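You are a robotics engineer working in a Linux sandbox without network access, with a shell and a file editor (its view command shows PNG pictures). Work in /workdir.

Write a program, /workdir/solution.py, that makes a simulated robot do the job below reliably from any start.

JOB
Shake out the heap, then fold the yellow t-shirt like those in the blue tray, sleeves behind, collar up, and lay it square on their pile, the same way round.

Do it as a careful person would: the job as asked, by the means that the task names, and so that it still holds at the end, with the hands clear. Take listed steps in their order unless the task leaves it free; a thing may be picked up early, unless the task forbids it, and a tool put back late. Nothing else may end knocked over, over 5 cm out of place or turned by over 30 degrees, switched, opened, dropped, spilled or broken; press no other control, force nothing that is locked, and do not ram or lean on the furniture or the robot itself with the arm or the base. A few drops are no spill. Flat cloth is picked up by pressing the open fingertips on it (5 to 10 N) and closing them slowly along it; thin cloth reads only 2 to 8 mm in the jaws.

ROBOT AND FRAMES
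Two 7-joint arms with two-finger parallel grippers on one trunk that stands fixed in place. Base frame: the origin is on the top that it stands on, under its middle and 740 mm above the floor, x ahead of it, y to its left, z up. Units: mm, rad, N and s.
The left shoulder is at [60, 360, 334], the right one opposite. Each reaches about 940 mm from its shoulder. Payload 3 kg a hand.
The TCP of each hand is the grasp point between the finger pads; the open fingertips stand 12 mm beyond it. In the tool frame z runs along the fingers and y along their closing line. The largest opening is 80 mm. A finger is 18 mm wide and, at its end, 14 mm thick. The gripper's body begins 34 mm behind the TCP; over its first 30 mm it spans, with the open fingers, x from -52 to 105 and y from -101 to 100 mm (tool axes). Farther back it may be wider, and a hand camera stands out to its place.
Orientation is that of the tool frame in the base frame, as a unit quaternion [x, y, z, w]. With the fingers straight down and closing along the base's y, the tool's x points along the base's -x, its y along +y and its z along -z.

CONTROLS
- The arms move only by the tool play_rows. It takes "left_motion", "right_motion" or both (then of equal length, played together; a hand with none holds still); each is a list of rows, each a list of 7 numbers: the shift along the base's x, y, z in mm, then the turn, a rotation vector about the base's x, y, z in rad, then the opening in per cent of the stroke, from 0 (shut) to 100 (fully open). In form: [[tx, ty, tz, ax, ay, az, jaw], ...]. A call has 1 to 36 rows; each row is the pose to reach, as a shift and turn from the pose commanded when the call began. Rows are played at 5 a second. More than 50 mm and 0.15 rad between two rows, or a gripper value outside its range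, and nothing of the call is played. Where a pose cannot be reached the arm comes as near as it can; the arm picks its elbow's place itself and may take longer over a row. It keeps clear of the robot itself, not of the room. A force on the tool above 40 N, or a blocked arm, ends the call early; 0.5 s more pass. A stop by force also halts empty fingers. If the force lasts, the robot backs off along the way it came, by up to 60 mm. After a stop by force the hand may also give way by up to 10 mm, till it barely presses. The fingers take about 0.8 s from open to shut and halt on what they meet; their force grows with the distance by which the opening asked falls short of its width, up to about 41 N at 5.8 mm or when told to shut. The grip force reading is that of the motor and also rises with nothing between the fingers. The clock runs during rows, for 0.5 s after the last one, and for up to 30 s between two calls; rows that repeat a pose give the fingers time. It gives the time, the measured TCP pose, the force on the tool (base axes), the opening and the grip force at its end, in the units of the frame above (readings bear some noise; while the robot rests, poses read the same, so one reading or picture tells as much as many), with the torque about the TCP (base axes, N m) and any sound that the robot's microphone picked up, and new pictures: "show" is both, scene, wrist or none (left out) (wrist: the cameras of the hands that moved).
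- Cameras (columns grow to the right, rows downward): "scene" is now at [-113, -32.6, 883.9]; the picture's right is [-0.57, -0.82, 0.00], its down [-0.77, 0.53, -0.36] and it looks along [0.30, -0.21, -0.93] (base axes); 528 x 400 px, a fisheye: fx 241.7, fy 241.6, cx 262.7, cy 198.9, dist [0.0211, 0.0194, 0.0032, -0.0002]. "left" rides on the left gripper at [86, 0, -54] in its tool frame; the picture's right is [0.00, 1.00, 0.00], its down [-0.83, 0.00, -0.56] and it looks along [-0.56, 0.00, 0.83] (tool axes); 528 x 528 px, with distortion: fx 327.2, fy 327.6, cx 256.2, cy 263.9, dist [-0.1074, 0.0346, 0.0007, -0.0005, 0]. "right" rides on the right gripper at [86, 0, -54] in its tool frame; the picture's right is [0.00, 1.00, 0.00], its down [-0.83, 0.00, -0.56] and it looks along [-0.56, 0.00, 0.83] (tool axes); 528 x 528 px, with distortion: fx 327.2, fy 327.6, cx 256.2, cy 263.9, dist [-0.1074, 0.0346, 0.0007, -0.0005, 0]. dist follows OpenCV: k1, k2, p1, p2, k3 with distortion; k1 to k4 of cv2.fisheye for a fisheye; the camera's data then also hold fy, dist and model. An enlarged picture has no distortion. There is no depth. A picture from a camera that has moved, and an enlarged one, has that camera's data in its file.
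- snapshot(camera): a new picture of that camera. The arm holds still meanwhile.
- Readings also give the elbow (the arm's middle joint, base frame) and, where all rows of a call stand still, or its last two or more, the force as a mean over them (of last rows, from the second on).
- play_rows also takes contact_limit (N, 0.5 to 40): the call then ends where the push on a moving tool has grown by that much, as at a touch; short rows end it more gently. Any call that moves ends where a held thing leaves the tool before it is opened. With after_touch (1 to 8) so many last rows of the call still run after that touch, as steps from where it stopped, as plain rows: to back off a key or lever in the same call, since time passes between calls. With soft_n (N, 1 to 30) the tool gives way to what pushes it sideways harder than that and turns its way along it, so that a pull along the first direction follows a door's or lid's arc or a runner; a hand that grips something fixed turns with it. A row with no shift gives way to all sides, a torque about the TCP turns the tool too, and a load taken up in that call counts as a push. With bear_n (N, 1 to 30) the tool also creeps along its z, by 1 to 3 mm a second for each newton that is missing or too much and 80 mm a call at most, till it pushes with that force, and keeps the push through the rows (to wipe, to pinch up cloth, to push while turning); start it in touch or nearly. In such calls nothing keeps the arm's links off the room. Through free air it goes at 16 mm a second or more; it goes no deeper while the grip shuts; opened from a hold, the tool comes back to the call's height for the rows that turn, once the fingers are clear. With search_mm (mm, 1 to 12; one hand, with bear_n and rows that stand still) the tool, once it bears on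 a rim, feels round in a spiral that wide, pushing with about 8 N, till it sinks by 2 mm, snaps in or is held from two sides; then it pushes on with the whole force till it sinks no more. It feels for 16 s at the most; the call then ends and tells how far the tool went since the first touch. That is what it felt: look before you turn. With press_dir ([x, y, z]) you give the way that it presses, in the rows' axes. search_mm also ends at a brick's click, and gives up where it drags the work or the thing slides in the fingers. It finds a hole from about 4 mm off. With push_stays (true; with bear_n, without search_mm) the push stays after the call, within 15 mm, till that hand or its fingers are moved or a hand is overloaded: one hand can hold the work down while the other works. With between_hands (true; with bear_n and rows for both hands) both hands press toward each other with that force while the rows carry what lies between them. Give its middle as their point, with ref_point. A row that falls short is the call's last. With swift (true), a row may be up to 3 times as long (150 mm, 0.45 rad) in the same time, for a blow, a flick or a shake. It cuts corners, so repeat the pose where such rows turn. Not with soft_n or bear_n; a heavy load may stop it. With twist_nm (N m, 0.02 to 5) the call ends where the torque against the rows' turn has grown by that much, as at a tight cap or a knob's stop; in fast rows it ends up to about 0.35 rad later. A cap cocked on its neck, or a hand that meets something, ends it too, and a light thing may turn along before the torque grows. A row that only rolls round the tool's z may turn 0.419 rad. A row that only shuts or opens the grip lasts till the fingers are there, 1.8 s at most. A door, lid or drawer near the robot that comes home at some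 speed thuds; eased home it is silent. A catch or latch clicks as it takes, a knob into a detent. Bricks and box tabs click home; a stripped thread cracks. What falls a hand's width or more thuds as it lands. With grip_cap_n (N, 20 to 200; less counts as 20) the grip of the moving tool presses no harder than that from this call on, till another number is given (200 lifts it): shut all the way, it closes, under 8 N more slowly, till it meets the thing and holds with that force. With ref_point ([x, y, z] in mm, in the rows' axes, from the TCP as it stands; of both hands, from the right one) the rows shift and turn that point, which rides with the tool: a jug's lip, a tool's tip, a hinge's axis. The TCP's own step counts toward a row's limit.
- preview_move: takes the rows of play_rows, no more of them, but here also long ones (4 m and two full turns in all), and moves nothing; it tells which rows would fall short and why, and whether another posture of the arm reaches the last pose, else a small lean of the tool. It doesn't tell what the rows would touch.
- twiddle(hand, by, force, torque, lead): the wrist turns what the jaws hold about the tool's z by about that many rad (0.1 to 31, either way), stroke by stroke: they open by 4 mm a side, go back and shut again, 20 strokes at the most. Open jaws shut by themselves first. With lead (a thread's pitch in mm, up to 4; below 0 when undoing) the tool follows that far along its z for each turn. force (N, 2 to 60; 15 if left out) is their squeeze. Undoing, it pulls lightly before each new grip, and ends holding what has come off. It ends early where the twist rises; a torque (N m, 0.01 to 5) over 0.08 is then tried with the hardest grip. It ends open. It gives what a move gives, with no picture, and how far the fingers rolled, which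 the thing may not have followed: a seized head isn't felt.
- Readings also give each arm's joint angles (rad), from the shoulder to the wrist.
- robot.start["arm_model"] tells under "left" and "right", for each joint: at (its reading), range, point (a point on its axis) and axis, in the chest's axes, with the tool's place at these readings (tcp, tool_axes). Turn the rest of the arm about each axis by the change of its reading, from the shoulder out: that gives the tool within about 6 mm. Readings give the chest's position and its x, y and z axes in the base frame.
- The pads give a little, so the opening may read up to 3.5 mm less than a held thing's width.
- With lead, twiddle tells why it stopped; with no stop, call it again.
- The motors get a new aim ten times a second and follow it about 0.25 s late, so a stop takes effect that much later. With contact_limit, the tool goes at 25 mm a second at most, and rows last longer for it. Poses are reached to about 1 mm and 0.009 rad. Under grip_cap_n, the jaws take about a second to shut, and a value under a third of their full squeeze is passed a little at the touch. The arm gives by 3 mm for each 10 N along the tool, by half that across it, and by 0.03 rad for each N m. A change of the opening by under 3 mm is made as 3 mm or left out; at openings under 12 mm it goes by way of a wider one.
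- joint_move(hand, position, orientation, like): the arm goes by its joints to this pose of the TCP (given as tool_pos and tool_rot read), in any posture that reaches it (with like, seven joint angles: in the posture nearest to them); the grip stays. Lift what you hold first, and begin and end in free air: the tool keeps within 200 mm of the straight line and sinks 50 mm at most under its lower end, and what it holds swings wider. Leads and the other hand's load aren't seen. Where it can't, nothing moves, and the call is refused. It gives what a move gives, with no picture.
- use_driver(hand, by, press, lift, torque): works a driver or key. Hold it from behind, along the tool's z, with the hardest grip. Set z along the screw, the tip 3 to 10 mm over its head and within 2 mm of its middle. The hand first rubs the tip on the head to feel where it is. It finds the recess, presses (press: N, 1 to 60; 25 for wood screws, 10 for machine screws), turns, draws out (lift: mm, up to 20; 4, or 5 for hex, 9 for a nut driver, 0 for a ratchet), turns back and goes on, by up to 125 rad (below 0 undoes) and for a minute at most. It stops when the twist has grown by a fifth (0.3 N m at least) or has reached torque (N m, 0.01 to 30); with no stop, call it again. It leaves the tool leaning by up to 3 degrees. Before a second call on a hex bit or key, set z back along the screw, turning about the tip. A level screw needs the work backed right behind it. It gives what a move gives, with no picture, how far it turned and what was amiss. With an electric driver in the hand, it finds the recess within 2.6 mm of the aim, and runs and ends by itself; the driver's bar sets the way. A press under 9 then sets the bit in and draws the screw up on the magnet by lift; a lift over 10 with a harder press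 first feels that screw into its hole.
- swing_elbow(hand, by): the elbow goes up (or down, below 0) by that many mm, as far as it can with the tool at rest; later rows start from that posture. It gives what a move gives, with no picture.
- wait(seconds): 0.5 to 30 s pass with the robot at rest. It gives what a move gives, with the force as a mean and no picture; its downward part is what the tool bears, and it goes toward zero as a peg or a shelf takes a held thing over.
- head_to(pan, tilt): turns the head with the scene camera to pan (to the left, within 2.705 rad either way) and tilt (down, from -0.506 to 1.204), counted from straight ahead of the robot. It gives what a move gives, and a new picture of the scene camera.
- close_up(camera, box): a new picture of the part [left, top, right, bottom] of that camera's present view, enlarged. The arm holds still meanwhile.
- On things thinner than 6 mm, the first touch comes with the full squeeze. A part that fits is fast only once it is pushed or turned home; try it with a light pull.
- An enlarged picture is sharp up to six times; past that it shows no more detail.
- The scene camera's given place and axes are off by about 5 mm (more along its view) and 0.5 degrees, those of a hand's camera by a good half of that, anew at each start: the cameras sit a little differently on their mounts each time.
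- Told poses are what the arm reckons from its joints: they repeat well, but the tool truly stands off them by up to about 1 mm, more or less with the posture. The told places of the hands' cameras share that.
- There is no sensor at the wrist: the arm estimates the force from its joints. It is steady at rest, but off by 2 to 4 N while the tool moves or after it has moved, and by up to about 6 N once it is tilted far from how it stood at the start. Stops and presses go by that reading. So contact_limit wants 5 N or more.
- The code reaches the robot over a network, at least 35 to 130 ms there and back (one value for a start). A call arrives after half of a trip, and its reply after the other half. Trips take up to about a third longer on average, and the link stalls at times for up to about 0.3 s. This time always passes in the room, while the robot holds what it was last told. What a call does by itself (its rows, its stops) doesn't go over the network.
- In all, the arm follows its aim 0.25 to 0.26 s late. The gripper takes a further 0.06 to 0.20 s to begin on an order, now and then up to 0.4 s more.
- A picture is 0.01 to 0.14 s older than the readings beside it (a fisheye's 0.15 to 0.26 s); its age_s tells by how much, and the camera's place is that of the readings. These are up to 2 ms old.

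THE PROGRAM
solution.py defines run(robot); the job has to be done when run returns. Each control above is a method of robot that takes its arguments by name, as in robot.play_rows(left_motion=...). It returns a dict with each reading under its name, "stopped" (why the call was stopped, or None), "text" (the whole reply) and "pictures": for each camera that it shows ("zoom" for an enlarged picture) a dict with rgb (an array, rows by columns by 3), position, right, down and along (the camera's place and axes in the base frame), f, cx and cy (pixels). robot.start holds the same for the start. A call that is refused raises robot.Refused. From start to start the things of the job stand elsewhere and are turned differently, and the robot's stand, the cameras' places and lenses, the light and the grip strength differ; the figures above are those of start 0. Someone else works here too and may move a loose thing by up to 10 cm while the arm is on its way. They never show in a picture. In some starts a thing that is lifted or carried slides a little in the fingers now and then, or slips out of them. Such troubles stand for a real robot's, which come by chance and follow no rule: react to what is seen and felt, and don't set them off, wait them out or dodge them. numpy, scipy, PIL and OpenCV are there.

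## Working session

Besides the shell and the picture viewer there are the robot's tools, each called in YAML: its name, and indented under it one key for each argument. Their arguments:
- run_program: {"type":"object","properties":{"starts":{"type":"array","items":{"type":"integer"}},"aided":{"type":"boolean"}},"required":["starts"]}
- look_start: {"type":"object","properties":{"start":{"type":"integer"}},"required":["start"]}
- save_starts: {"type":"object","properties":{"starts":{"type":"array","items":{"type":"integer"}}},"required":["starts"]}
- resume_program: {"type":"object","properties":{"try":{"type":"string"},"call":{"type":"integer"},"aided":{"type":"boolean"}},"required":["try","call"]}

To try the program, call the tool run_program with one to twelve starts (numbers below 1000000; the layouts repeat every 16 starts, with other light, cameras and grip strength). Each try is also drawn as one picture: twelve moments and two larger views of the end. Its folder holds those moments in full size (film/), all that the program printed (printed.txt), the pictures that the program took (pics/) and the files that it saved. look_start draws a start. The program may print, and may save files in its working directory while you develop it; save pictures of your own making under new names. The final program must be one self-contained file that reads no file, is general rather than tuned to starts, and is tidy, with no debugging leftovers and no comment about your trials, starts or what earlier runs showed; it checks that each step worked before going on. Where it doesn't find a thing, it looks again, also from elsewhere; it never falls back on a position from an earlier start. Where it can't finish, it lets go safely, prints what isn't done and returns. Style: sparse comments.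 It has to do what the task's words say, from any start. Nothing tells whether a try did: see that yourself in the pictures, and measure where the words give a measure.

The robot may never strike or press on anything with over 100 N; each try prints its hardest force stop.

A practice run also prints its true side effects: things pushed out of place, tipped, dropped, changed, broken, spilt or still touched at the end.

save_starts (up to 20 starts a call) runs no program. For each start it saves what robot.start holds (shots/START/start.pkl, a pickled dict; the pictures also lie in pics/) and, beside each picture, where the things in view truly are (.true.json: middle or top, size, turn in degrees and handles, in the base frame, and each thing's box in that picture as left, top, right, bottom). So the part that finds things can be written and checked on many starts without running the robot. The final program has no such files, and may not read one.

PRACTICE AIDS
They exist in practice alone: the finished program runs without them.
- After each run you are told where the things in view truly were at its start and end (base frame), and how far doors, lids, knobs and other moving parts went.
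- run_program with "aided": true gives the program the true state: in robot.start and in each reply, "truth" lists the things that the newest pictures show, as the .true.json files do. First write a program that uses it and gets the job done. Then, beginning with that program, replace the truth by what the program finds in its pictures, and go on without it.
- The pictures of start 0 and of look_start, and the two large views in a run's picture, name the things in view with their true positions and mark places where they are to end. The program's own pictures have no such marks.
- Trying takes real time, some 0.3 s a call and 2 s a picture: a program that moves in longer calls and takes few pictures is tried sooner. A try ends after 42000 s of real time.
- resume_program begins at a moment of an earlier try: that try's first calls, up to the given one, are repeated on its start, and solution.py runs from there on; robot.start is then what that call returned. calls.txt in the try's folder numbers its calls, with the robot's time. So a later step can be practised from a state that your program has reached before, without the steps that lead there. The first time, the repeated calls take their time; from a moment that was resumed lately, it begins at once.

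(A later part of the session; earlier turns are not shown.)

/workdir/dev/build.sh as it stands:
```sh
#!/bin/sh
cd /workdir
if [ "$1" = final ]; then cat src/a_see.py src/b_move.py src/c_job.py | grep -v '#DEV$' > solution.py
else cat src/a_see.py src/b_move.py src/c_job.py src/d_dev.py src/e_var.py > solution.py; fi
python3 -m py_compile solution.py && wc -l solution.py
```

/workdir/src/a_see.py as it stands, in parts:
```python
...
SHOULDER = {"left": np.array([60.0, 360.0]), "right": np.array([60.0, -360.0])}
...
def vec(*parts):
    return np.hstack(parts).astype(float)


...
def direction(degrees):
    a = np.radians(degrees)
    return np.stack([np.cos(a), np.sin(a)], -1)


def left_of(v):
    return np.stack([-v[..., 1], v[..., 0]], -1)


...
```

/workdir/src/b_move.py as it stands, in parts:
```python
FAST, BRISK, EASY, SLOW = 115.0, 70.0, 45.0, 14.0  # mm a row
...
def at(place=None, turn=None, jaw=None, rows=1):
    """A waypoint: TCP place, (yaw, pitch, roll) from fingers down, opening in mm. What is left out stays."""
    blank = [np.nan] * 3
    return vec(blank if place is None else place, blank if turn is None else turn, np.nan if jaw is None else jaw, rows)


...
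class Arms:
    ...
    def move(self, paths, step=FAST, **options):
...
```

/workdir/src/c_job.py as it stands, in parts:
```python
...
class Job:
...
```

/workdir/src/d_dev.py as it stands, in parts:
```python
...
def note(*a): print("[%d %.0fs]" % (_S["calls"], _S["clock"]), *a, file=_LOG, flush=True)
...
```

```bash
cd /workdir/runs; for d in 010_start1 010_start13 010_start14 008_start*; do grep -B1 -A1 'TEXT play_rows .*force' $d/log.txt | sed 's/TEXT play_rows stopped in//; s/: the force on the tool passed its limit//; s/(the readings.*//' | cut -c1-230 | sed "s/^/$d /"; done 2>/dev/null | head -70; sed -n '/^\[6[0-6] /p' 010_start13/log.txt | cut -c1-230
```

```text
010_start1 [57 80s]   mv 2696 l [211, -9, 18] F[0, 0, 1] g30.4 q[1.0, 0.4, 0.1, 2.7, -0.3, 0.1, 0.6] e(-185,-166) r [415, -221, 18] F[0, -2, -1] g29.2 q[0.3, 0.3, 0.0, 2.7, -0.1, 0.1, -1.9] e(-167,-62)
010_start1 [58 83s]    row 10 (right hand) at 40 N 
010_start1 [58 83s]   mv 2808 l [222, -1, 15] F[-1, 0, 2] g3.1 q[1.0, 0.4, 0.1, 2.7, -0.4, 0.1, 0.6] e(-188,-166) r [426, -212, 15] F[-1, -2, -1] g4.0 q[0.3, 0.4, 0.0, 2.7, -0.1, 0.1, -1.9] e(-175,-67)
010_start1 --
010_start1 [66 92s]   mv 2921 l [219, -7, 18] F[0, 0, 0] g29.9 q[1.0, 0.4, 0.1, 2.7, -0.4, 0.1, 0.6] e(-188,-162) r [417, -218, 18] F[0, -2, -2] g29.5 q[0.3, 0.4, 0.1, 2.7, -0.1, 0.1, -1.8] e(-166,-57)
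010_start1 [67 95s]    row 10 (right hand) at 40 N 
010_start1 [67 95s]   mv 2995 l [228, 0, 15] F[-1, 0, 2] g2.2 q[1.0, 0.4, 0.1, 2.7, -0.4, 0.1, 0.6] e(-190,-164) r [428, -209, 15] F[0, -2, 0] g2.2 q[0.3, 0.4, 0.0, 2.7, -0.2, 0.1, -1.8] e(-174,-64)
010_start1 --
010_start1 [137 198s] peek 57 placed [[368.0, -382.0, 14.0], [468.0, -364.0, 45.0], [484.0, -504.0, 47.0], [501.0, -492.0, 48.0]] [516.0, -507.0, 74.0] 96.0
010_start1 [138 199s]    row 2 (right hand) at 49 N 
010_start1 [138 199s]   mv 5642 r [508, -483, 65] F[2, -1, 6] g23.9 q[0.0, 0.3, -0.2, 2.5, 0.2, 0.3, -2.8] e(-112,18)
010_start13 [63 98s]   mv 3053 l [227, 35, 16] F[-2, -1, 7] g2.1 q[0.5, 0.4, 0.4, 2.7, -1.1, 0.2, 1.1] e(-196,-116) r [382, -254, 14] F[-2, 2, 3] g2.3 q[0.3, 0.3, -0.0, 2.8, -0.4, -0.0, -1.7] e(-154,-42)
010_start13 [66 99s]    row 1 (right hand) at 40 N 
010_start13 [66 99s]   mv 3090 l [227, 35, 16] F[-1, 0, 3] g2.1 q[0.5, 0.4, 0.4, 2.7, -1.1, 0.2, 1.1] e(-195,-114) r [382, -254, 15] F[-1, 2, -1] g2.3 q[0.2, 0.3, -0.0, 2.8, -0.4, -0.0, -1.7] e(-152,-41)
010_start13 --
010_start13 [75 116s]   mv 3343 l [243, 42, 16] F[0, -2, 7] g2.3 q[0.4, 0.4, 0.4, 2.7, -1.0, 0.2, 1.0] e(-194,-110) r [397, -248, 14] F[-4, -2, 13] g2.3 q[0.2, 0.3, 0.0, 2.8, -0.5, 0.0, -1.6] e(-154,-38)
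010_start13 [78 117s]    row 1 (right hand) at 40 N 
010_start13 [78 117s]   mv 3381 l [243, 42, 16] F[-1, -1, 2] g2.3 q[0.4, 0.4, 0.4, 2.7, -1.0, 0.2, 1.0] e(-193,-110) r [397, -248, 16] F[-1, 0, 0] g2.3 q[0.2, 0.3, 0.0, 2.8, -0.5, 0.0, -1.6] e(-152,-37)
010_start13 --
010_start13 [122 182s] peek 51 placed [[569.0, 471.0, 51.0], [559.0, 556.0, 47.0], [550.0, 539.0, 59.0], [500.0, 530.0, 47.0]] [491.0, 549.0, 48.0] 104.0
010_start13 [123 183s]    row 2 (left hand) at 40 N 
010_start13 [123 183s]   mv 5053 l [474, 535, 62] F[0, -1, 5] g20.6 q[-1.5, 0.6, 0.9, 2.5, -1.0, 0.5, -1.3] e(83,202)
010_start14 [94 138s]   mv 4961 l [221, 33, 19] F[0, 1, -1] g23.6 q[-1.1, -0.5, 2.5, 2.7, 1.2, 0.3, -0.6] e(-113,-204) r [363, -263, 17] F[-1, 0, 1] g24.1 q[0.3, 0.3, -0.0, 2.9, -0.2, -0.1, -1.8] e(-149,-47)
010_start14 [95 141s]    row 10 (right hand) at 40 N 
010_start14 [95 141s]   mv 5050 l [229, 39, 15] F[-1, 2, 2] g2.0 q[-1.2, -0.5, 2.5, 2.6, 1.3, 0.3, -0.7] e(-120,-207) r [372, -254, 15] F[-1, 0, 2] g1.2 q[0.3, 0.3, -0.0, 2.9, -0.2, -0.0, -1.8] e(-155,-51)
008_start1 [44 60s]   mv 1254 l [525, 0, 44] F[0, -1, 1] g30.2 q[1.0, 0.6, -0.3, 2.0, 0.4, 0.5, -1.3] r [475, -286, 46] F[-1, 0, -2] g30.1 q[0.2, 0.3, 0.0, 2.6, -0.0, 0.2, -1.2]
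008_start1 [45 61s]    row 5 (right hand) at 40 N 
008_start1 [45 61s]   mv 1289 l [525, -1, 15] F[-1, 0, 2] g14.2 q[1.0, 0.7, -0.3, 2.0, 0.4, 0.5, -1.4] r [476, -285, 17] F[0, -2, 1] g14.9 q[0.2, 0.4, 0.0, 2.6, -0.0, 0.1, -1.2]
008_start1 --
008_start1 [104 153s]   mv 2846 l [400, 370, 289] F[0, 0, 0] g43.7 q[0.3, -0.6, -0.3, 2.8, -0.2, 1.0, -0.6] r [396, -232, 45] F[1, -2, -3] g37.6 q[0.0, 0.2, 0.2, 2.8, -0.3, 0.1, 0.7]
008_start1 [105 156s]    row 9 (right hand) at 40 N 
008_start1 [105 156s]   mv 2902 r [400, -214, 19] F[0, -2, 2] g3.8 q[0.2, 0.3, 0.1, 2.7, -0.4, 0.1, 0.8]
008_start10 [74 111s]   mv 2437 l [395, 277, 45] F[0, 0, 3] g31.2 q[-1.4, 0.9, 1.2, 2.7, -1.6, 0.9, -1.2] r [227, 39, 45] F[-1, 0, 0] g31.4 q[1.5, 0.3, -0.2, 2.6, 0.3, 0.2, 0.2]
008_start10 [75 112s]    row 5 (right hand) at 40 N 
008_start10 [75 112s]   mv 2454 l [397, 275, 15] F[0, 0, 4] g17.8 q[-1.3, 1.0, 1.1, 2.7, -1.7, 0.8, -1.1] r [228, 38, 16] F[0, 1, 3] g16.6 q[1.4, 0.4, -0.2, 2.6, 0.4, 0.2, 0.2]
008_start10 --
008_start10 [119 180s]   mv 3499 l [519, -58, 44] F[0, 1, 2] g30.2 q[0.2, 0.8, 0.6, 1.9, -0.7, 0.7, -0.8] r [429, -287, 44] F[0, 0, 0] g30.2 q[0.5, 0.3, -0.2, 2.8, 0.4, 0.2, -1.3]
008_start10 [120 181s]    row 7 (right hand) at 46 N 
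008_start10 [120 181s]   mv 3554 l [514, -58, 17] F[-1, 1, 4] g5.8 q[0.2, 0.8, 0.6, 1.9, -0.7, 0.7, -0.8] r [425, -284, 20] F[1, 1, 10] g5.8 q[0.4, 0.3, -0.1, 2.7, 0.5, 0.1, -1.3]
008_start12 [48 67s]   mv 1430 l [177, 94, 45] F[-2, 0, 1] g24.1 q[1.6, 0.1, -0.4, 2.9, 0.2, 0.4, 0.2] r [324, -200, 45] F[0, 2, 1] g24.1 q[-0.0, 0.2, 0.4, 2.9, -0.4, 0.2, -1.5]
008_start12 [49 69s]    row 5 (left hand) at 40 N 
008_start12 [49 69s]   mv 1451 l [177, 94, 17] F[0, 0, 6] g13.7 q[1.5, 0.3, -0.3, 2.8, 0.3, 0.3, 0.1] r [324, -199, 17] F[0, 0, 2] g13.3 q[0.2, 0.3, 0.2, 2.9, -0.6, 0.1, -1.3]
008_start12 --
008_start12 [57 83s]   mv 1536 l [168, 79, 44] F[0, 0, 1] g23.8 q[1.4, 0.1, -0.2, 2.9, 0.1, 0.3, 0.3] r [334, -197, 45] F[-1, 1, 2] g24.5 q[-0.0, 0.2, 0.4, 2.9, -0.4, 0.2, -1.5]
008_start12 [58 84s]    row 5 (left hand) at 40 N 
008_start12 [58 84s]   mv 1554 l [168, 81, 16] F[0, 0, 0] g11.5 q[1.4, 0.3, -0.1, 2.8, 0.2, 0.3, 0.2] r [335, -197, 17] F[1, 1, 2] g13.0 q[0.2, 0.3, 0.2, 2.8, -0.6, 0.1, -1.4]
008_start13 [36 49s]   mv 1155 l [458, 312, 45] F[-1, 0, 1] g30.0 q[-0.1, 0.3, 0.1, 2.7, -0.2, 0.2, -1.0] r [524, 102, 45] F[-1, 1, -1] g29.6 q[1.0, 0.8, -0.2, 1.8, 0.3, 0.7, -1.2]
008_start13 [37 51s]    row 5 (left hand) at 42 N 
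008_start13 [37 51s]   mv 1192 l [459, 310, 17] F[0, 0, 7] g16.8 q[-0.0, 0.4, 0.1, 2.7, -0.2, 0.1, -1.0] r [523, 102, 15] F[0, 0, 1] g16.8 q[1.0, 0.8, -0.2, 1.7, 0.3, 0.6, -1.3]
008_start13 --
008_start13 [45 62s]   mv 1305 l [446, 307, 46] F[1, -2, 0] g30.4 q[-0.3, 0.3, 0.3, 2.7, -0.4, 0.2, -0.8] r [522, 104, 45] F[-2, 0, -1] g30.2 q[1.1, 0.8, -0.3, 1.8, 0.3, 0.7, -1.4]
008_start13 [46 63s]    row 5 (left hand) at 40 N 
008_start13 [46 63s]   mv 1360 l [445, 307, 17] F[-1, 1, 6] g16.6 q[-0.2, 0.4, 0.2, 2.7, -0.5, 0.1, -0.7] r [521, 104, 15] F[-2, 1, 2] g15.1 q[1.1, 0.8, -0.3, 1.7, 0.4, 0.6, -1.4]
008_start14 [36 53s]   mv 1125 l [400, 370, 290] F[0, 0, 1] g44.5 q[-0.0, -0.6, 0.0, 2.8, 0.0, 1.0, -0.8] r [409, -314, 46] F[-2, 0, 0] g35.4 q[0.5, 0.2, -0.2, 2.8, 0.4, 0.1, -0.1]
008_start14 [37 55s]    row 5 (right hand) at 40 N 
008_start14 [37 55s]   mv 1159 r [412, -312, 17] F[-1, 1, 5] g20.6 q[0.3, 0.3, 0.0, 2.8, 0.5, 0.0, -0.2]
008_start14 --
008_start14 [45 67s]   mv 1293 l [400, 370, 290] F[0, 1, -1] g60.5 q[-0.0, -0.6, -0.0, 2.8, 0.0, 1.0, -0.8] r [410, -302, 45] F[1, 2, 1] g36.4 q[0.3, 0.2, -0.1, 2.8, 0.3, 0.1, 0.0]
008_start14 [46 69s]    row 7 (right hand) at 40 N 
008_start14 [46 69s]   mv 1353 r [414, -295, 18] F[-3, 1, 4] g7.5 q[0.2, 0.3, 0.0, 2.8, 0.3, 0.0, -0.0]
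008_start2 [54 72s]   mv 1697 l [411, 417, 45] F[0, -1, 0] g37.7 q[-0.5, 0.2, 0.2, 2.8, -0.3, 0.1, -0.1] r [401, -370, 291] F[1, -1, 1] g43.7 q[0.5, -0.7, -0.5, 2.8, -0.4, 1.0, -0.5]
008_start2 [55 73s]    row 6 (left hand) at 42 N 
008_start2 [55 73s]   mv 1728 l [414, 414, 17] F[-2, 0, 5] g12.9 q[-0.4, 0.3, 0.1, 2.8, -0.4, 0.0, -0.0]
008_start2 --
008_start2 [75 107s]   mv 2193 l [342, 239, 46] F[-2, -1, -1] g30.3 q[-0.1, 0.2, 0.4, 2.9, -0.3, 0.2, -1.5] r [233, 48, 45] F[-1, 0, 2] g29.6 q[1.4, 0.3, -0.2, 2.6, 0.2, 0.2, -0.0]
008_start2 [76 109s]    row 8 (left hand) at 40 N 
008_start2 [76 109s]   mv 2234 l [354, 235, 17] F[-2, -1, 1] g2.2 q[0.1, 0.3, 0.2, 2.8, -0.5, 0.1, -1.3] r [244, 44, 18] F[-1, 1, 4] g4.1 q[1.3, 0.4, -0.1, 2.5, 0.2, 0.2, -0.1]
008_start4 [84 135s]   mv 2714 l [441, -14, 44] F[0, 1, 2] g29.6 q[0.4, 0.5, 0.3, 2.2, -0.4, 0.4, -1.8] r [226, -73, 45] F[1, 0, 2] g30.3 q[0.8, 0.2, 0.2, 2.9, -0.3, 0.1, 1.0]
008_start4 [85 138s]    row 9 (right hand) at 40 N 
008_start4 [85 138s]   mv 2760 l [438, -4, 15] F[-1, 2, 4] g2.6 q[0.5, 0.6, 0.2, 2.3, -0.4, 0.4, -1.8] r [224, -59, 18] F[0, -1, 5] g2.2 q[1.0, 0.3, 0.0, 2.8, -0.3, 0.0, 1.0]
[60 92s]   mv 2921 l [520, 400, 381] F[-1, -2, 0] g43.3 q[-0.4, -0.3, 0.3, 2.3, 0.1, 1.2, -0.7] e(-11,-26) r [470, 0, 544] F[-2, -1, -1] g44.5 q[0.1, 0.3, 0.8, 1.2, -0.2, 2.0, 0.1] e(-154,-75)
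[61 92s] shirt area 141120 False fit 0.93 yoke 0.40 body 0.90
[61 92s] draw 23 state [[204.0, 30.0, 5.0], [434.0, 230.0, 4.0], [731.0, 57.0, 11.0], [376.0, -268.0, 1.0]] [589.0, -133.0, 2.0] 26.0 0.93
[61 92s] draw 24 side [[204.0, 30.0, 5.0], [434.0, 230.0, 4.0], [731.0, 57.0, 11.0], [376.0, -268.0, 1.0]] [589.0, -133.0, 2.0] 26.0 0.93
[62 96s]   mv 2952 l [217, 26, 18] F[0, 0, 2] g29.0 q[0.5, 0.4, 0.4, 2.7, -1.0, 0.2, 1.1] e(-197,-119) r [370, -264, 18] F[-1, 1, 0] g30.4 q[0.3, 0.3, -0.1, 2.9, -0.4, -0.0, -1.7] e(-145,-39)
[63 98s]   mv 3053 l [227, 35, 16] F[-2, -1, 7] g2.1 q[0.5, 0.4, 0.4, 2.7, -1.1, 0.2, 1.1] e(-196,-116) r [382, -254, 14] F[-2, 2, 3] g2.3 q[0.3, 0.3, -0.0, 2.8, -0.4, -0.0, -1.7] e(-154,-42)
[66 99s]   TEXT play_rows stopped in row 1 (right hand): the force on the tool passed its limit at 40 N (the readings are from after the stop); the commanded pose is now the measured one 
[66 99s]   mv 3090 l [227, 35, 16] F[-1, 0, 3] g2.1 q[0.5, 0.4, 0.4, 2.7, -1.1, 0.2, 1.1] e(-195,-114) r [382, -254, 15] F[-1, 2, -1] g2.3 q[0.2, 0.3, -0.0, 2.8, -0.4, -0.0, -1.7] e(-152,-41)
[66 99s] SETBACK stopped in row 1 (right hand): the force on the tool passed its limit at 40 N (the readings are from after the stop); the commanded pose is now the measured one
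```

```bash
cd /workdir; cat dev/kin.py; cat dev/mock.py
```

```text
import numpy as np, pickle
from scipy.spatial.transform import Rotation as Rot
_M=pickle.load(open('/workdir/shots/0/start.pkl','rb'))['arm_model']
def rod(a,t):
    K=np.array([[0,-a[2],a[1]],[a[2],0,-a[0]],[-a[1],a[0],0]]); return np.eye(3)+np.sin(t)*K+(1-np.cos(t))*K@K
class Arm:
    def __init__(s,h):
        m=_M[h]; s.at=np.array(m['at']); s.lim=np.array(m['range']); s.P=np.array(m['point'])+[0,0,334]; s.A=np.array(m['axis']); s.A/=np.linalg.norm(s.A,axis=1)[:,None]
        s.tcp=np.array(m['tcp'])+[0,0,334]; s.R0=Rot.from_matrix(np.array(m['tool_axes']).T).as_matrix(); s.q=s.at.copy(); s.h=h
    def fk(s,q):
        R=np.eye(3); t=np.zeros(3); P=[];A=[]
        for i in range(7):
            p=R@s.P[i]+t; a=R@s.A[i]; P.append(p);A.append(a)
            G=rod(a,q[i]-s.at[i]); R=G@R; t=G@(t-p)+p
        return R@s.tcp+t,R@s.R0,np.array(P),np.array(A)
    def ik(s,p,R,q=None,it=25):
        q=(s.q if q is None else q).copy(); lo,hi=s.lim.T
        for k in range(it):
            x,X,P,A=s.fk(q); e=np.r_[(p-x)/300,Rot.from_matrix(R@X.T).as_rotvec()]
            J=np.vstack([np.cross(A,x-P).T/300,A.T])
            Ji=J.T@np.linalg.inv(J@J.T+1e-4*np.eye(6))
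            g=np.maximum(0,lo+0.3-q)-np.maximum(0,q-hi+0.3); g[2]-=0.03*q[2]
            dq=Ji@e+((np.eye(7)-Ji@J)@g*0.3 if k<it-5 else 0)
            dq*=min(1,0.2/(abs(dq).max()+1e-9)); q=np.clip(q+dq,lo,hi)
        x,X,P,A=s.fk(q)
        return q,np.linalg.norm(p-x)+100*np.linalg.norm(Rot.from_matrix(R@X.T).as_rotvec())
    def move(s,p,R,verbose=True):
        p=np.array(p,float); x,X,_,_=s.fk(s.q); rv=Rot.from_matrix(R@X.T).as_rotvec()
        n=int(max(np.linalg.norm(p-x)/40,np.linalg.norm(rv)/0.13))+1; worst=0; mg=9
        for k in range(1,n+1):
            s.q,e=s.ik(x+(p-x)*k/n,Rot.from_rotvec(rv*k/n).as_matrix()@X,it=12); worst=max(worst,e); mg=min(mg,np.minimum(s.q-s.lim[:,0],s.lim[:,1]-s.q).min())
        _,_,P,_=s.fk(s.q)
        if verbose: print(s.h,p.round(),'err %.1f margin %.2f'%(worst,mg),'q',s.q.round(2),'elbow',P[3].round(),'wrist',P[4].round())
        return worst,mg
DOWN=np.diag([-1.,1,-1])
def ori(yaw=0,pitch=0,roll=0): return Rot.from_euler('ZYX',[yaw,pitch,roll],degrees=True).as_matrix()@DOWN
import sys,os,pickle,json,glob,numpy as np,cv2,importlib.util,time
sys.path.insert(0,'/workdir/dev')
from kin import Arm
from scipy.spatial.transform import Rotation as Rot
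st=int(sys.argv[1]); L=st%16; face=int(sys.argv[2]) if len(sys.argv)>2 else 1
d=f'/tmp/mock/m_start{st}'; os.system(f'rm -rf {d}'); os.makedirs(d); os.chdir(d)
sp=importlib.util.spec_from_file_location('S','/workdir/solution.py'); S=importlib.util.module_from_spec(sp); sp.loader.exec_module(S)
LAY={0:(550,160,47,271,30,500),1:(479,-511,-43,397,-196,550),2:(747,453,47,454,375,480),3:(410,-444,-44,345,-93,534),4:(406,-439,-46,334,-119,542),5:(815,385,47,490,325,490),6:(820,360,47,515,283,490),7:(489,753,91,322,470,710),8:(420,-425,-41,330,-91,534),9:(815,415,47,519,374,490),10:(509,543,93,364,270,710),11:(392,-452,-44,345,-105,534),12:(354,-483,-43,362,-110,534),13:(525,535,89,348,249,726),14:(421,648,93,377,376,720),15:(531,117,42,189,78,475)}[L]
F=S.Frame(LAY[:2],LAY[2]+90)
def rect(F,w,l,z): return np.array([S.vec(F.world(u*w/2,v*l/2),z) for u,v in((1,1),(1,-1),(-1,-1),(-1,1))])
TPL=np.vstack([S.HALF_SHIRT,S.HALF_SHIRT[-2:0:-1]*[-1,1]]); ROC=np.array([(0,-102),(15,-130),(30,-202),(-30,-202),(-15,-130)],float)
Y,N=(200,160,50),(60,65,100)
def lift(P,z=3): return np.c_[P,np.full(len(P),z)]
def fold(polys,p,n):
    out=[]
    for P in polys:
        Q=S.resample(P,4)[0]; s=(Q-p)@n
        if (s<0).sum()>2: out.append(Q-np.maximum(s,0)[:,None]*n*1.0 if 0 else Q[s<=0])
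        if (s>0).sum()>2: out.append((Q-2*s[:,None]*n)[s>0])
    return out
class R:
    class Refused(Exception): pass
    def __init__(s):
        s.s0=pickle.load(open(f'/workdir/shots/{L}/start.pkl','rb')); s.arm={h:Arm(h) for h in S.HANDS}
        s.p={h:np.array(s.s0[h+'_tool_pos']) for h in S.HANDS}; s.R={h:Rot.from_quat(s.s0[h+'_tool_rot']) for h in S.HANDS}; s.j=dict(left=100,right=100)
        for h in S.HANDS: s.arm[h].q=np.array(s.s0[h+'_joint angles'])
        s.t=0; s.pan=0; s.state='heap'; s.polys=[]; s.motif=None; s.held={}; s.L=385; s.start=s.read(); s.worst={}
    def read(s,**k):
        r=dict(stopped=None,text='',clock=s.t,pictures={},**k)
        for h in S.HANDS: r.update({h+'_elbow':s.arm[h].fk(s.arm[h].q)[2][3].tolist(),h+'_tool_pos':s.p[h].tolist(),h+'_tool_rot':s.R[h].as_quat().tolist(),h+'_finger_gap':max(s.j[h]*.8,3.),h+'_ft_force':[0,0,0],h+'_joint angles':s.arm[h].q.tolist()})
        return r
    def preview_move(s,**k): r=s.read(); r['text']='every row is in reach'; return r
    def play_rows(s,swift=False,bear_n=0,**k):
        M={h:np.array(k[h+'_motion']) for h in S.HANDS if h+'_motion' in k}; n=len(next(iter(M.values()))); assert 1<=n<=36
        p0,R0=dict(s.p),dict(s.R); lim=3 if swift else 1; prev=dict(s.p)
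        for i in range(n):
            for h,m in M.items():
                assert len(m)==n
                p=p0[h]+m[i,:3]; Rr=Rot.from_rotvec(m[i,3:6])*R0[h]
                assert np.linalg.norm(p-s.p[h])<=50*lim and (Rr*s.R[h].inv()).magnitude()<=.15*lim,(h,i,p-s.p[h],(Rr*s.R[h].inv()).magnitude())
                e,mg=s.arm[h].move(p,Rr.as_matrix(),False)
                if e>3 or mg<0.05: s.worst[(S._S['calls']+1,h)]=(p.round().tolist(),round(e),round(mg,2),s.arm[h].q.round(1).tolist())
                s.p[h],s.R[h]=p,Rr; el=(s.arm[h].fk(s.arm[h].q)[2][3][:2]-S.SHOULDER[h])*[1,S.SIDE[h]]; w=(el[1]-el[0])/2**.5
                if w>85: s.worst[(S._S['calls']+1,h,'elbow')]=(p.round().tolist(),round(w))
            closed=[h for h,m in M.items() if m[i,6]==0 and s.j[h]>0]; opened=[h for h,m in M.items() if m[i,6]>0 and s.j[h]==0]
            for h,m in M.items(): s.j[h]=m[i,6]
            if closed: s.close(closed)
            if opened: s.open(opened)
            elif len(s.held)==2 and s.p['left'][2]>150: s.high=(s.p['left']+s.p['right'])[:2]/2
        s.t+=0.6+0.22*n; return s.read()
    def close(s,hs):
        for h in hs: s.held[h]=s.p[h].copy()
        if s.state=='heap': s.state='hang'
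        elif s.state=='hang': s.state='diag'; s.last=hs[0]
        elif s.state=='laid': s.state='shoulders'
    def open(s,hs):
        l,r=s.p['left'][:2],s.p['right'][:2]; mid=(l+r)/2
        if s.state=='diag' and len(hs)==1: s.state='hang'; s.L=475
        elif s.state in('diag','shoulders'):
            c=S.left_of(S.unit(l-r)); c=c*np.sign(c@(mid-s.high))
            if s.state=='diag':
                A,B=np.array([-150,-405.]),np.array([235,-115.]); e=S.unit(B-A); nrm=-S.left_of(e); w=S.unit(s.p[s.last][:2]-mid)
                T=lambda P:mid+((P-(A+B)/2)@e)[:,None]*w+((P-(A+B)/2)@nrm)[:,None]*c
                s.polys=[T(P) for P in fold([TPL],A+10*nrm,nrm)]; s.motif=T(ROC); s.state='laid'
            else:
                f=S.Frame(mid+62*c,S.heading(c)); s.polys=[f.world(TPL[:,:1],TPL[:,1:])]; s.motif=None; s.state='flat'
        elif s.state=='flat' and len(hs)==2:
            a,b=s.held['left'][:2],l; s.polys=fold(s.polys,(a+b)/2,S.unit(a-b))
        elif s.state=='flat': s.polys=[]
        for h in hs: s.held.pop(h,None)
    def render(s,c,shape):
        im=np.full((*shape,3),(120,110,110),np.uint8); far=S.direction(LAY[2]+90) if LAY[2]<0 else -S.direction(LAY[2]+90)
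        T=S.Frame(far*(LAY[5]-400),S.heading(far)); Pf=lambda P:F.world(P[:,:1],P[:,1:]+114)
        items=[(rect(T,2000,800,0),(200,160,120)),(rect(F,230,290,8),(90,165,195)),(rect(F,189,229,10),Y),(rect(F,189,229,46),Y),(lift(Pf(ROC),46),N)]
        if s.state=='heap': items.append((lift(np.array(LAY[3:5])+100*S.direction(np.arange(0,360,20.)),40),Y))
        elif s.state=='hang':
            p=s.p[next(iter(s.held))]; a=S.vec(S.left_of(S.unit(p[:2]-c['position'][:2])),0); items.append((np.array([p,p+50*a-(s.L-80)*S.UP,p-s.L*S.UP+[15,-12,0],p-50*a-(s.L-80)*S.UP]),Y))
        elif s.state in('shoulders','diag'):
            l,r=s.p['left'],s.p['right']; items.append((np.array([l,r,r-360*S.UP,l-360*S.UP]),Y))
            if face<0: items.append(((l+r)/2+np.c_[ROC[:,0]*0,ROC[:,0],ROC[:,1]+50],N))
        else:
            items+=[(lift(P),Y) for P in s.polys]
            if s.motif is not None: items.append((lift(s.motif),N))
        for P,col in items:
            Q=np.vstack([np.linspace(a,b,max(2,int(np.linalg.norm(a-b)/30))) for a,b in zip(P,np.roll(P,-1,0))]); U=S.project(c,Q); U=U[U[:,0]>-9e3]
            if len(U)>2: cv2.fillPoly(im,[np.round(U*8).astype(np.int32)],col,cv2.LINE_AA,3)
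        return dict(c,rgb=im)
    def scene(s):
        al=np.r_[S.direction(np.degrees(s.pan))*np.cos(.95),-np.sin(.95)]; r=np.r_[-S.left_of(S.direction(np.degrees(s.pan))),0]
        return dict(s.s0['pictures']['scene'],position=np.array([-100,0,890.]),along=al,right=r,down=np.cross(al,r))
    def head_to(s,pan,tilt): s.pan=pan; s.t+=1.4; r=s.read(); r['pictures']['scene']=s.render(s.scene(),(400,528)); return r
    def snapshot(s,camera):
        r=s.read(); s.t+=.1
        if camera=='scene': r['pictures']['scene']=s.render(s.scene(),(400,528)); return r
        Q=s.R[camera]; c=dict(s.s0['pictures'][camera],position=s.p[camera]+Q.apply([86,0,-54]),right=Q.apply([0,1,0]),down=Q.apply([-.829,0,-.559]),along=Q.apply([-.559,0,.829]))
        r['pictures'][camera]=s.render(c,(528,528)); return r
    def close_up(s,camera,box):
        c=s.scene(); m=np.array([box[0]+box[2],box[1]+box[3]])/2-[c['cx'],c['cy']]; t=np.linalg.norm(m)/c['f']; m=S.unit(m)
        al=np.cos(t)*c['along']+np.sin(t)*(m[0]*c['right']+m[1]*c['down']); rt=S.unit(np.cross(c['down'],al))
        z=dict(position=c['position'],along=al,right=rt,down=np.cross(al,rt),f=264/np.tan((box[2]-box[0])/2/c['f']),cx=264,cy=264)
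        r=s.read(); r['pictures']['zoom']=s.render(z,(528,528)); return r
r=R(); S.LIMITS['real']=1e9; S.run(r)
log=open('log.txt').read()
print('==',st,face,'t=%.0f'%r.t,[l.split('] ',1)[-1] for l in log.split('\n') if any(k in l for k in(' place ','SETBACK','carry cost','END','QUIT'))])
if 'Traceback' in log: print(log[log.index('Traceback'):][-900:])
for k,v in list(r.worst.items())[:4]: print('   IK',k,str(v).replace('np.float64',''))
```

```bash
cd /workdir; cat > src/e_var.py <<'EOF'
LIMITS = dict(setbacks=2, clock=230, real=1500)
VARIANTS = {}
def dev_main(robot):
    job = Job(robot); a = job.arms; h = "right"
    def tryit(*x, **k):
        try: a.move(*x, **k)
        except Setback as e: note("SB", str(e)[:80])
    for r, pitch, yaw in ((340, 0, 20), (340, 0, 110), (340, 14, 20), (420, 0, 20), (520, 0, 20), (650, 0, 20)):
        p = SHOULDER[h] + r * direction(20.0)
        turn = (yaw, pitch, 0); low = 9 * np.sin(np.radians(abs(pitch))) + 12 * np.cos(np.radians(pitch))
        note("CASE", r, pitch, yaw)
        tryit({h: [at(vec(p, 100), turn, 36), at(vec(p, 40)), at(vec(p, low + 3), rows=2)]})
        tryit({h: [at(vec(p, low - 2), rows=2), at(rows=2)]}, EASY)
        tryit({h: [at(vec(p, low + 3))]}, EASY)
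        side = left_of(direction(float(yaw)))
        tryit({h: [at(rows=4), at(vec(p + 18 * side, low + 3), jaw=0, rows=5), at()]}, EASY, bear_n=7, press_dir=[0, 0, -1])
        tryit({h: [at(vec(p + 45 * side, 40), rows=2), at(vec(p + 80 * side, 60), rows=2)]}, EASY)
EOF
dev/build.sh
```

```text
1135 solution.py
```

run_program:
  starts: [10]
  aided: true

```text
start 10: the program ran to its end; ended at 52 s after 30 calls; force stops 2, the hardest at 40 N; side effects: none; picture: runs/012_start10/film.png
truly, at the start (base frame, mm): yellow t-shirt middle [364.0, 270.0, 31.0], its own corners (two of the hem, then the upper outer ends) [[325.0, 289.0, 2.0], [385.0, 294.0, 1.0], [441.0, 322.0, 1.0], [327.0, 223.0, 1.0]], the middle of its top edge [422.0, 267.0, 22.0], 20% lying open; folded yellow t-shirt middle [509.0, 543.0, 35.0], turned 93.0 degrees; folded yellow t-shirt middle [497.0, 537.0, 14.0], turned 91.0 degrees; shirt tray middle [512.0, 538.0, 6.0], turned 92.0 degrees
truly, at the end (base frame, mm): yellow t-shirt middle [364.0, 270.0, 31.0], its own corners (two of the hem, then the upper outer ends) [[325.0, 289.0, 2.0], [385.0, 294.0, 1.0], [441.0, 322.0, 1.0], [327.0, 223.0, 1.0]], the middle of its top edge [422.0, 267.0, 22.0], 20% lying open; folded yellow t-shirt middle [509.0, 543.0, 35.0], turned 93.0 degrees; folded yellow t-shirt middle [497.0, 537.0, 14.0], turned 91.0 degrees; shirt tray middle [512.0, 538.0, 6.0], turned 92.0 degrees
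```

```bash
cd /workdir/runs; cut -c1-170 012_start10/log.txt | sed 's/ e([^)]*)//'
```

```text
[0 0s] start 10 {} 01:00:51
[0 0s] CASE 340 0 20
[1 2s]   mv 5 r [380, -244, 15] F[1, 1, 1] g35.9 q[0.3, 0.3, -0.0, 2.8, -0.1, -0.0, 0.1]
[2 3s]   TEXT play_rows stopped in row 3 (right hand): the force on the tool passed its limit at 40 N (the readings are from after the stop); the commanded pose is now th
[2 3s]   mv 7 r [379, -243, 13] F[0, 2, 0] g35.9 q[0.3, 0.3, 0.0, 2.8, -0.1, -0.0, 0.1]
[2 3s] SB stopped in row 3 (right hand): the force on the tool passed its limit at 40 N (t
[3 4s]   mv 10 r [379, -244, 15] F[0, 1, -2] g35.9 q[0.3, 0.3, -0.0, 2.8, -0.1, -0.0, 0.1]
[4 7s]   TEXT play_rows stopped in row 10 (right hand): the force on the tool passed its limit at 40 N (the readings are from after the stop); the commanded pose is now t
[4 7s]   mv 17 r [374, -228, 13] F[0, -1, 1] g0.0 q[0.4, 0.3, -0.0, 2.8, -0.1, -0.0, 0.1]
[4 7s] SB stopped in row 10 (right hand): the force on the tool passed its limit at 40 N (
[5 8s]   mv 22 r [352, -169, 60] F[1, 1, -2] g0.0 q[0.6, 0.1, 0.0, 2.9, -0.0, 0.1, 0.3]
[5 8s] CASE 340 0 110
[6 10s]   mv 29 r [379, -244, 15] F[0, 1, 1] g36.0 q[0.3, 0.3, -0.0, 2.8, -0.2, -0.0, -1.4]
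[7 12s]   mv 34 r [380, -243, 12] F[-2, 1, 10] g35.8 q[0.3, 0.3, -0.0, 2.8, -0.2, -0.0, -1.4]
[8 13s]   mv 38 r [379, -244, 13] F[-1, 1, 1] g36.0 q[0.3, 0.3, -0.0, 2.8, -0.2, -0.0, -1.4]
[9 15s]   mv 49 r [365, -249, 13] F[6, 3, 4] g0.0 q[0.3, 0.3, -0.0, 2.9, -0.2, -0.1, -1.4]
[10 19s]   mv 66 r [302, -272, 58] F[0, 0, -1] g0.0 q[1.7, 0.1, -1.0, 3.0, 1.0, 0.1, -2.3]
[10 19s] CASE 340 14 20
[11 22s]   mv 74 r [380, -244, 17] F[-1, 0, 2] g36.0 q[1.7, 0.8, -1.1, 2.6, 1.2, 0.8, -0.8]
[12 23s]   mv 77 r [379, -244, 14] F[-1, 0, 8] g36.0 q[1.7, 0.8, -1.0, 2.6, 1.2, 0.8, -0.8]
[13 24s]   mv 79 r [379, -244, 14] F[-1, 0, 2] g36.0 q[1.7, 0.8, -1.0, 2.6, 1.2, 0.8, -0.8]
[14 27s]   mv 85 r [374, -229, 14] F[-1, -6, 8] g0.0 q[1.7, 0.8, -1.0, 2.6, 1.2, 0.8, -0.8]
[15 28s]   mv 89 r [351, -166, 58] F[-1, 0, -1] g0.0 q[2.0, 0.6, -1.2, 2.6, 1.0, 0.9, -0.5]
[15 28s] CASE 420 0 20
[16 30s]   mv 92 r [455, -217, 15] F[1, 0, 2] g36.0 q[1.5, 0.8, -0.9, 2.5, 1.4, 0.6, -0.9]
[17 31s]   mv 95 r [455, -216, 12] F[-4, 0, 10] g35.9 q[1.5, 0.8, -0.9, 2.5, 1.4, 0.6, -0.9]
[18 32s]   mv 96 r [454, -217, 13] F[-1, 1, 1] g36.0 q[1.5, 0.8, -0.9, 2.5, 1.4, 0.6, -0.9]
[19 35s]   mv 105 r [450, -201, 12] F[2, -8, 6] g0.0 q[1.5, 0.8, -0.9, 2.5, 1.4, 0.6, -0.9]
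[20 36s]   mv 107 r [426, -139, 58] F[1, 0, -1] g0.0 q[1.8, 0.7, -1.1, 2.5, 1.2, 0.6, -0.6]
[20 36s] CASE 520 0 20
[21 38s]   mv 111 r [549, -183, 15] F[0, 0, 0] g35.8 q[1.3, 0.9, -0.9, 2.2, 1.2, 0.7, -0.8]
[22 39s]   mv 119 r [548, -182, 12] F[-2, 1, 7] g35.8 q[1.3, 0.9, -0.9, 2.2, 1.2, 0.7, -0.8]
[23 40s]   mv 122 r [548, -182, 12] F[-1, 2, 2] g35.8 q[1.3, 0.9, -0.9, 2.2, 1.2, 0.7, -0.8]
[24 43s]   mv 133 r [544, -168, 12] F[1, -7, 6] g0.0 q[1.4, 0.9, -0.9, 2.2, 1.2, 0.7, -0.7]
[25 44s]   mv 140 r [520, -104, 59] F[1, 0, -1] g0.0 q[1.5, 0.8, -1.0, 2.2, 1.1, 0.7, -0.6]
[25 44s] CASE 650 0 20
[26 46s]   mv 147 r [671, -138, 15] F[-1, 0, 1] g36.0 q[1.1, 1.1, -0.9, 1.7, 1.0, 0.9, -0.6]
[27 47s]   mv 155 r [670, -137, 12] F[-2, 0, 6] g36.1 q[1.1, 1.1, -0.9, 1.7, 1.0, 0.9, -0.6]
[28 48s]   mv 159 r [671, -138, 12] F[1, 1, 0] g36.0 q[1.1, 1.1, -0.9, 1.7, 1.0, 0.9, -0.6]
[29 51s]   mv 173 r [666, -124, 12] F[1, -6, 7] g0.0 q[1.1, 1.1, -0.8, 1.7, 1.0, 0.9, -0.5]
[30 52s]   mv 182 r [642, -60, 57] F[0, -1, 0] g0.0 q[1.2, 1.0, -0.9, 1.7, 1.0, 0.9, -0.4]
[30 52s] END
```

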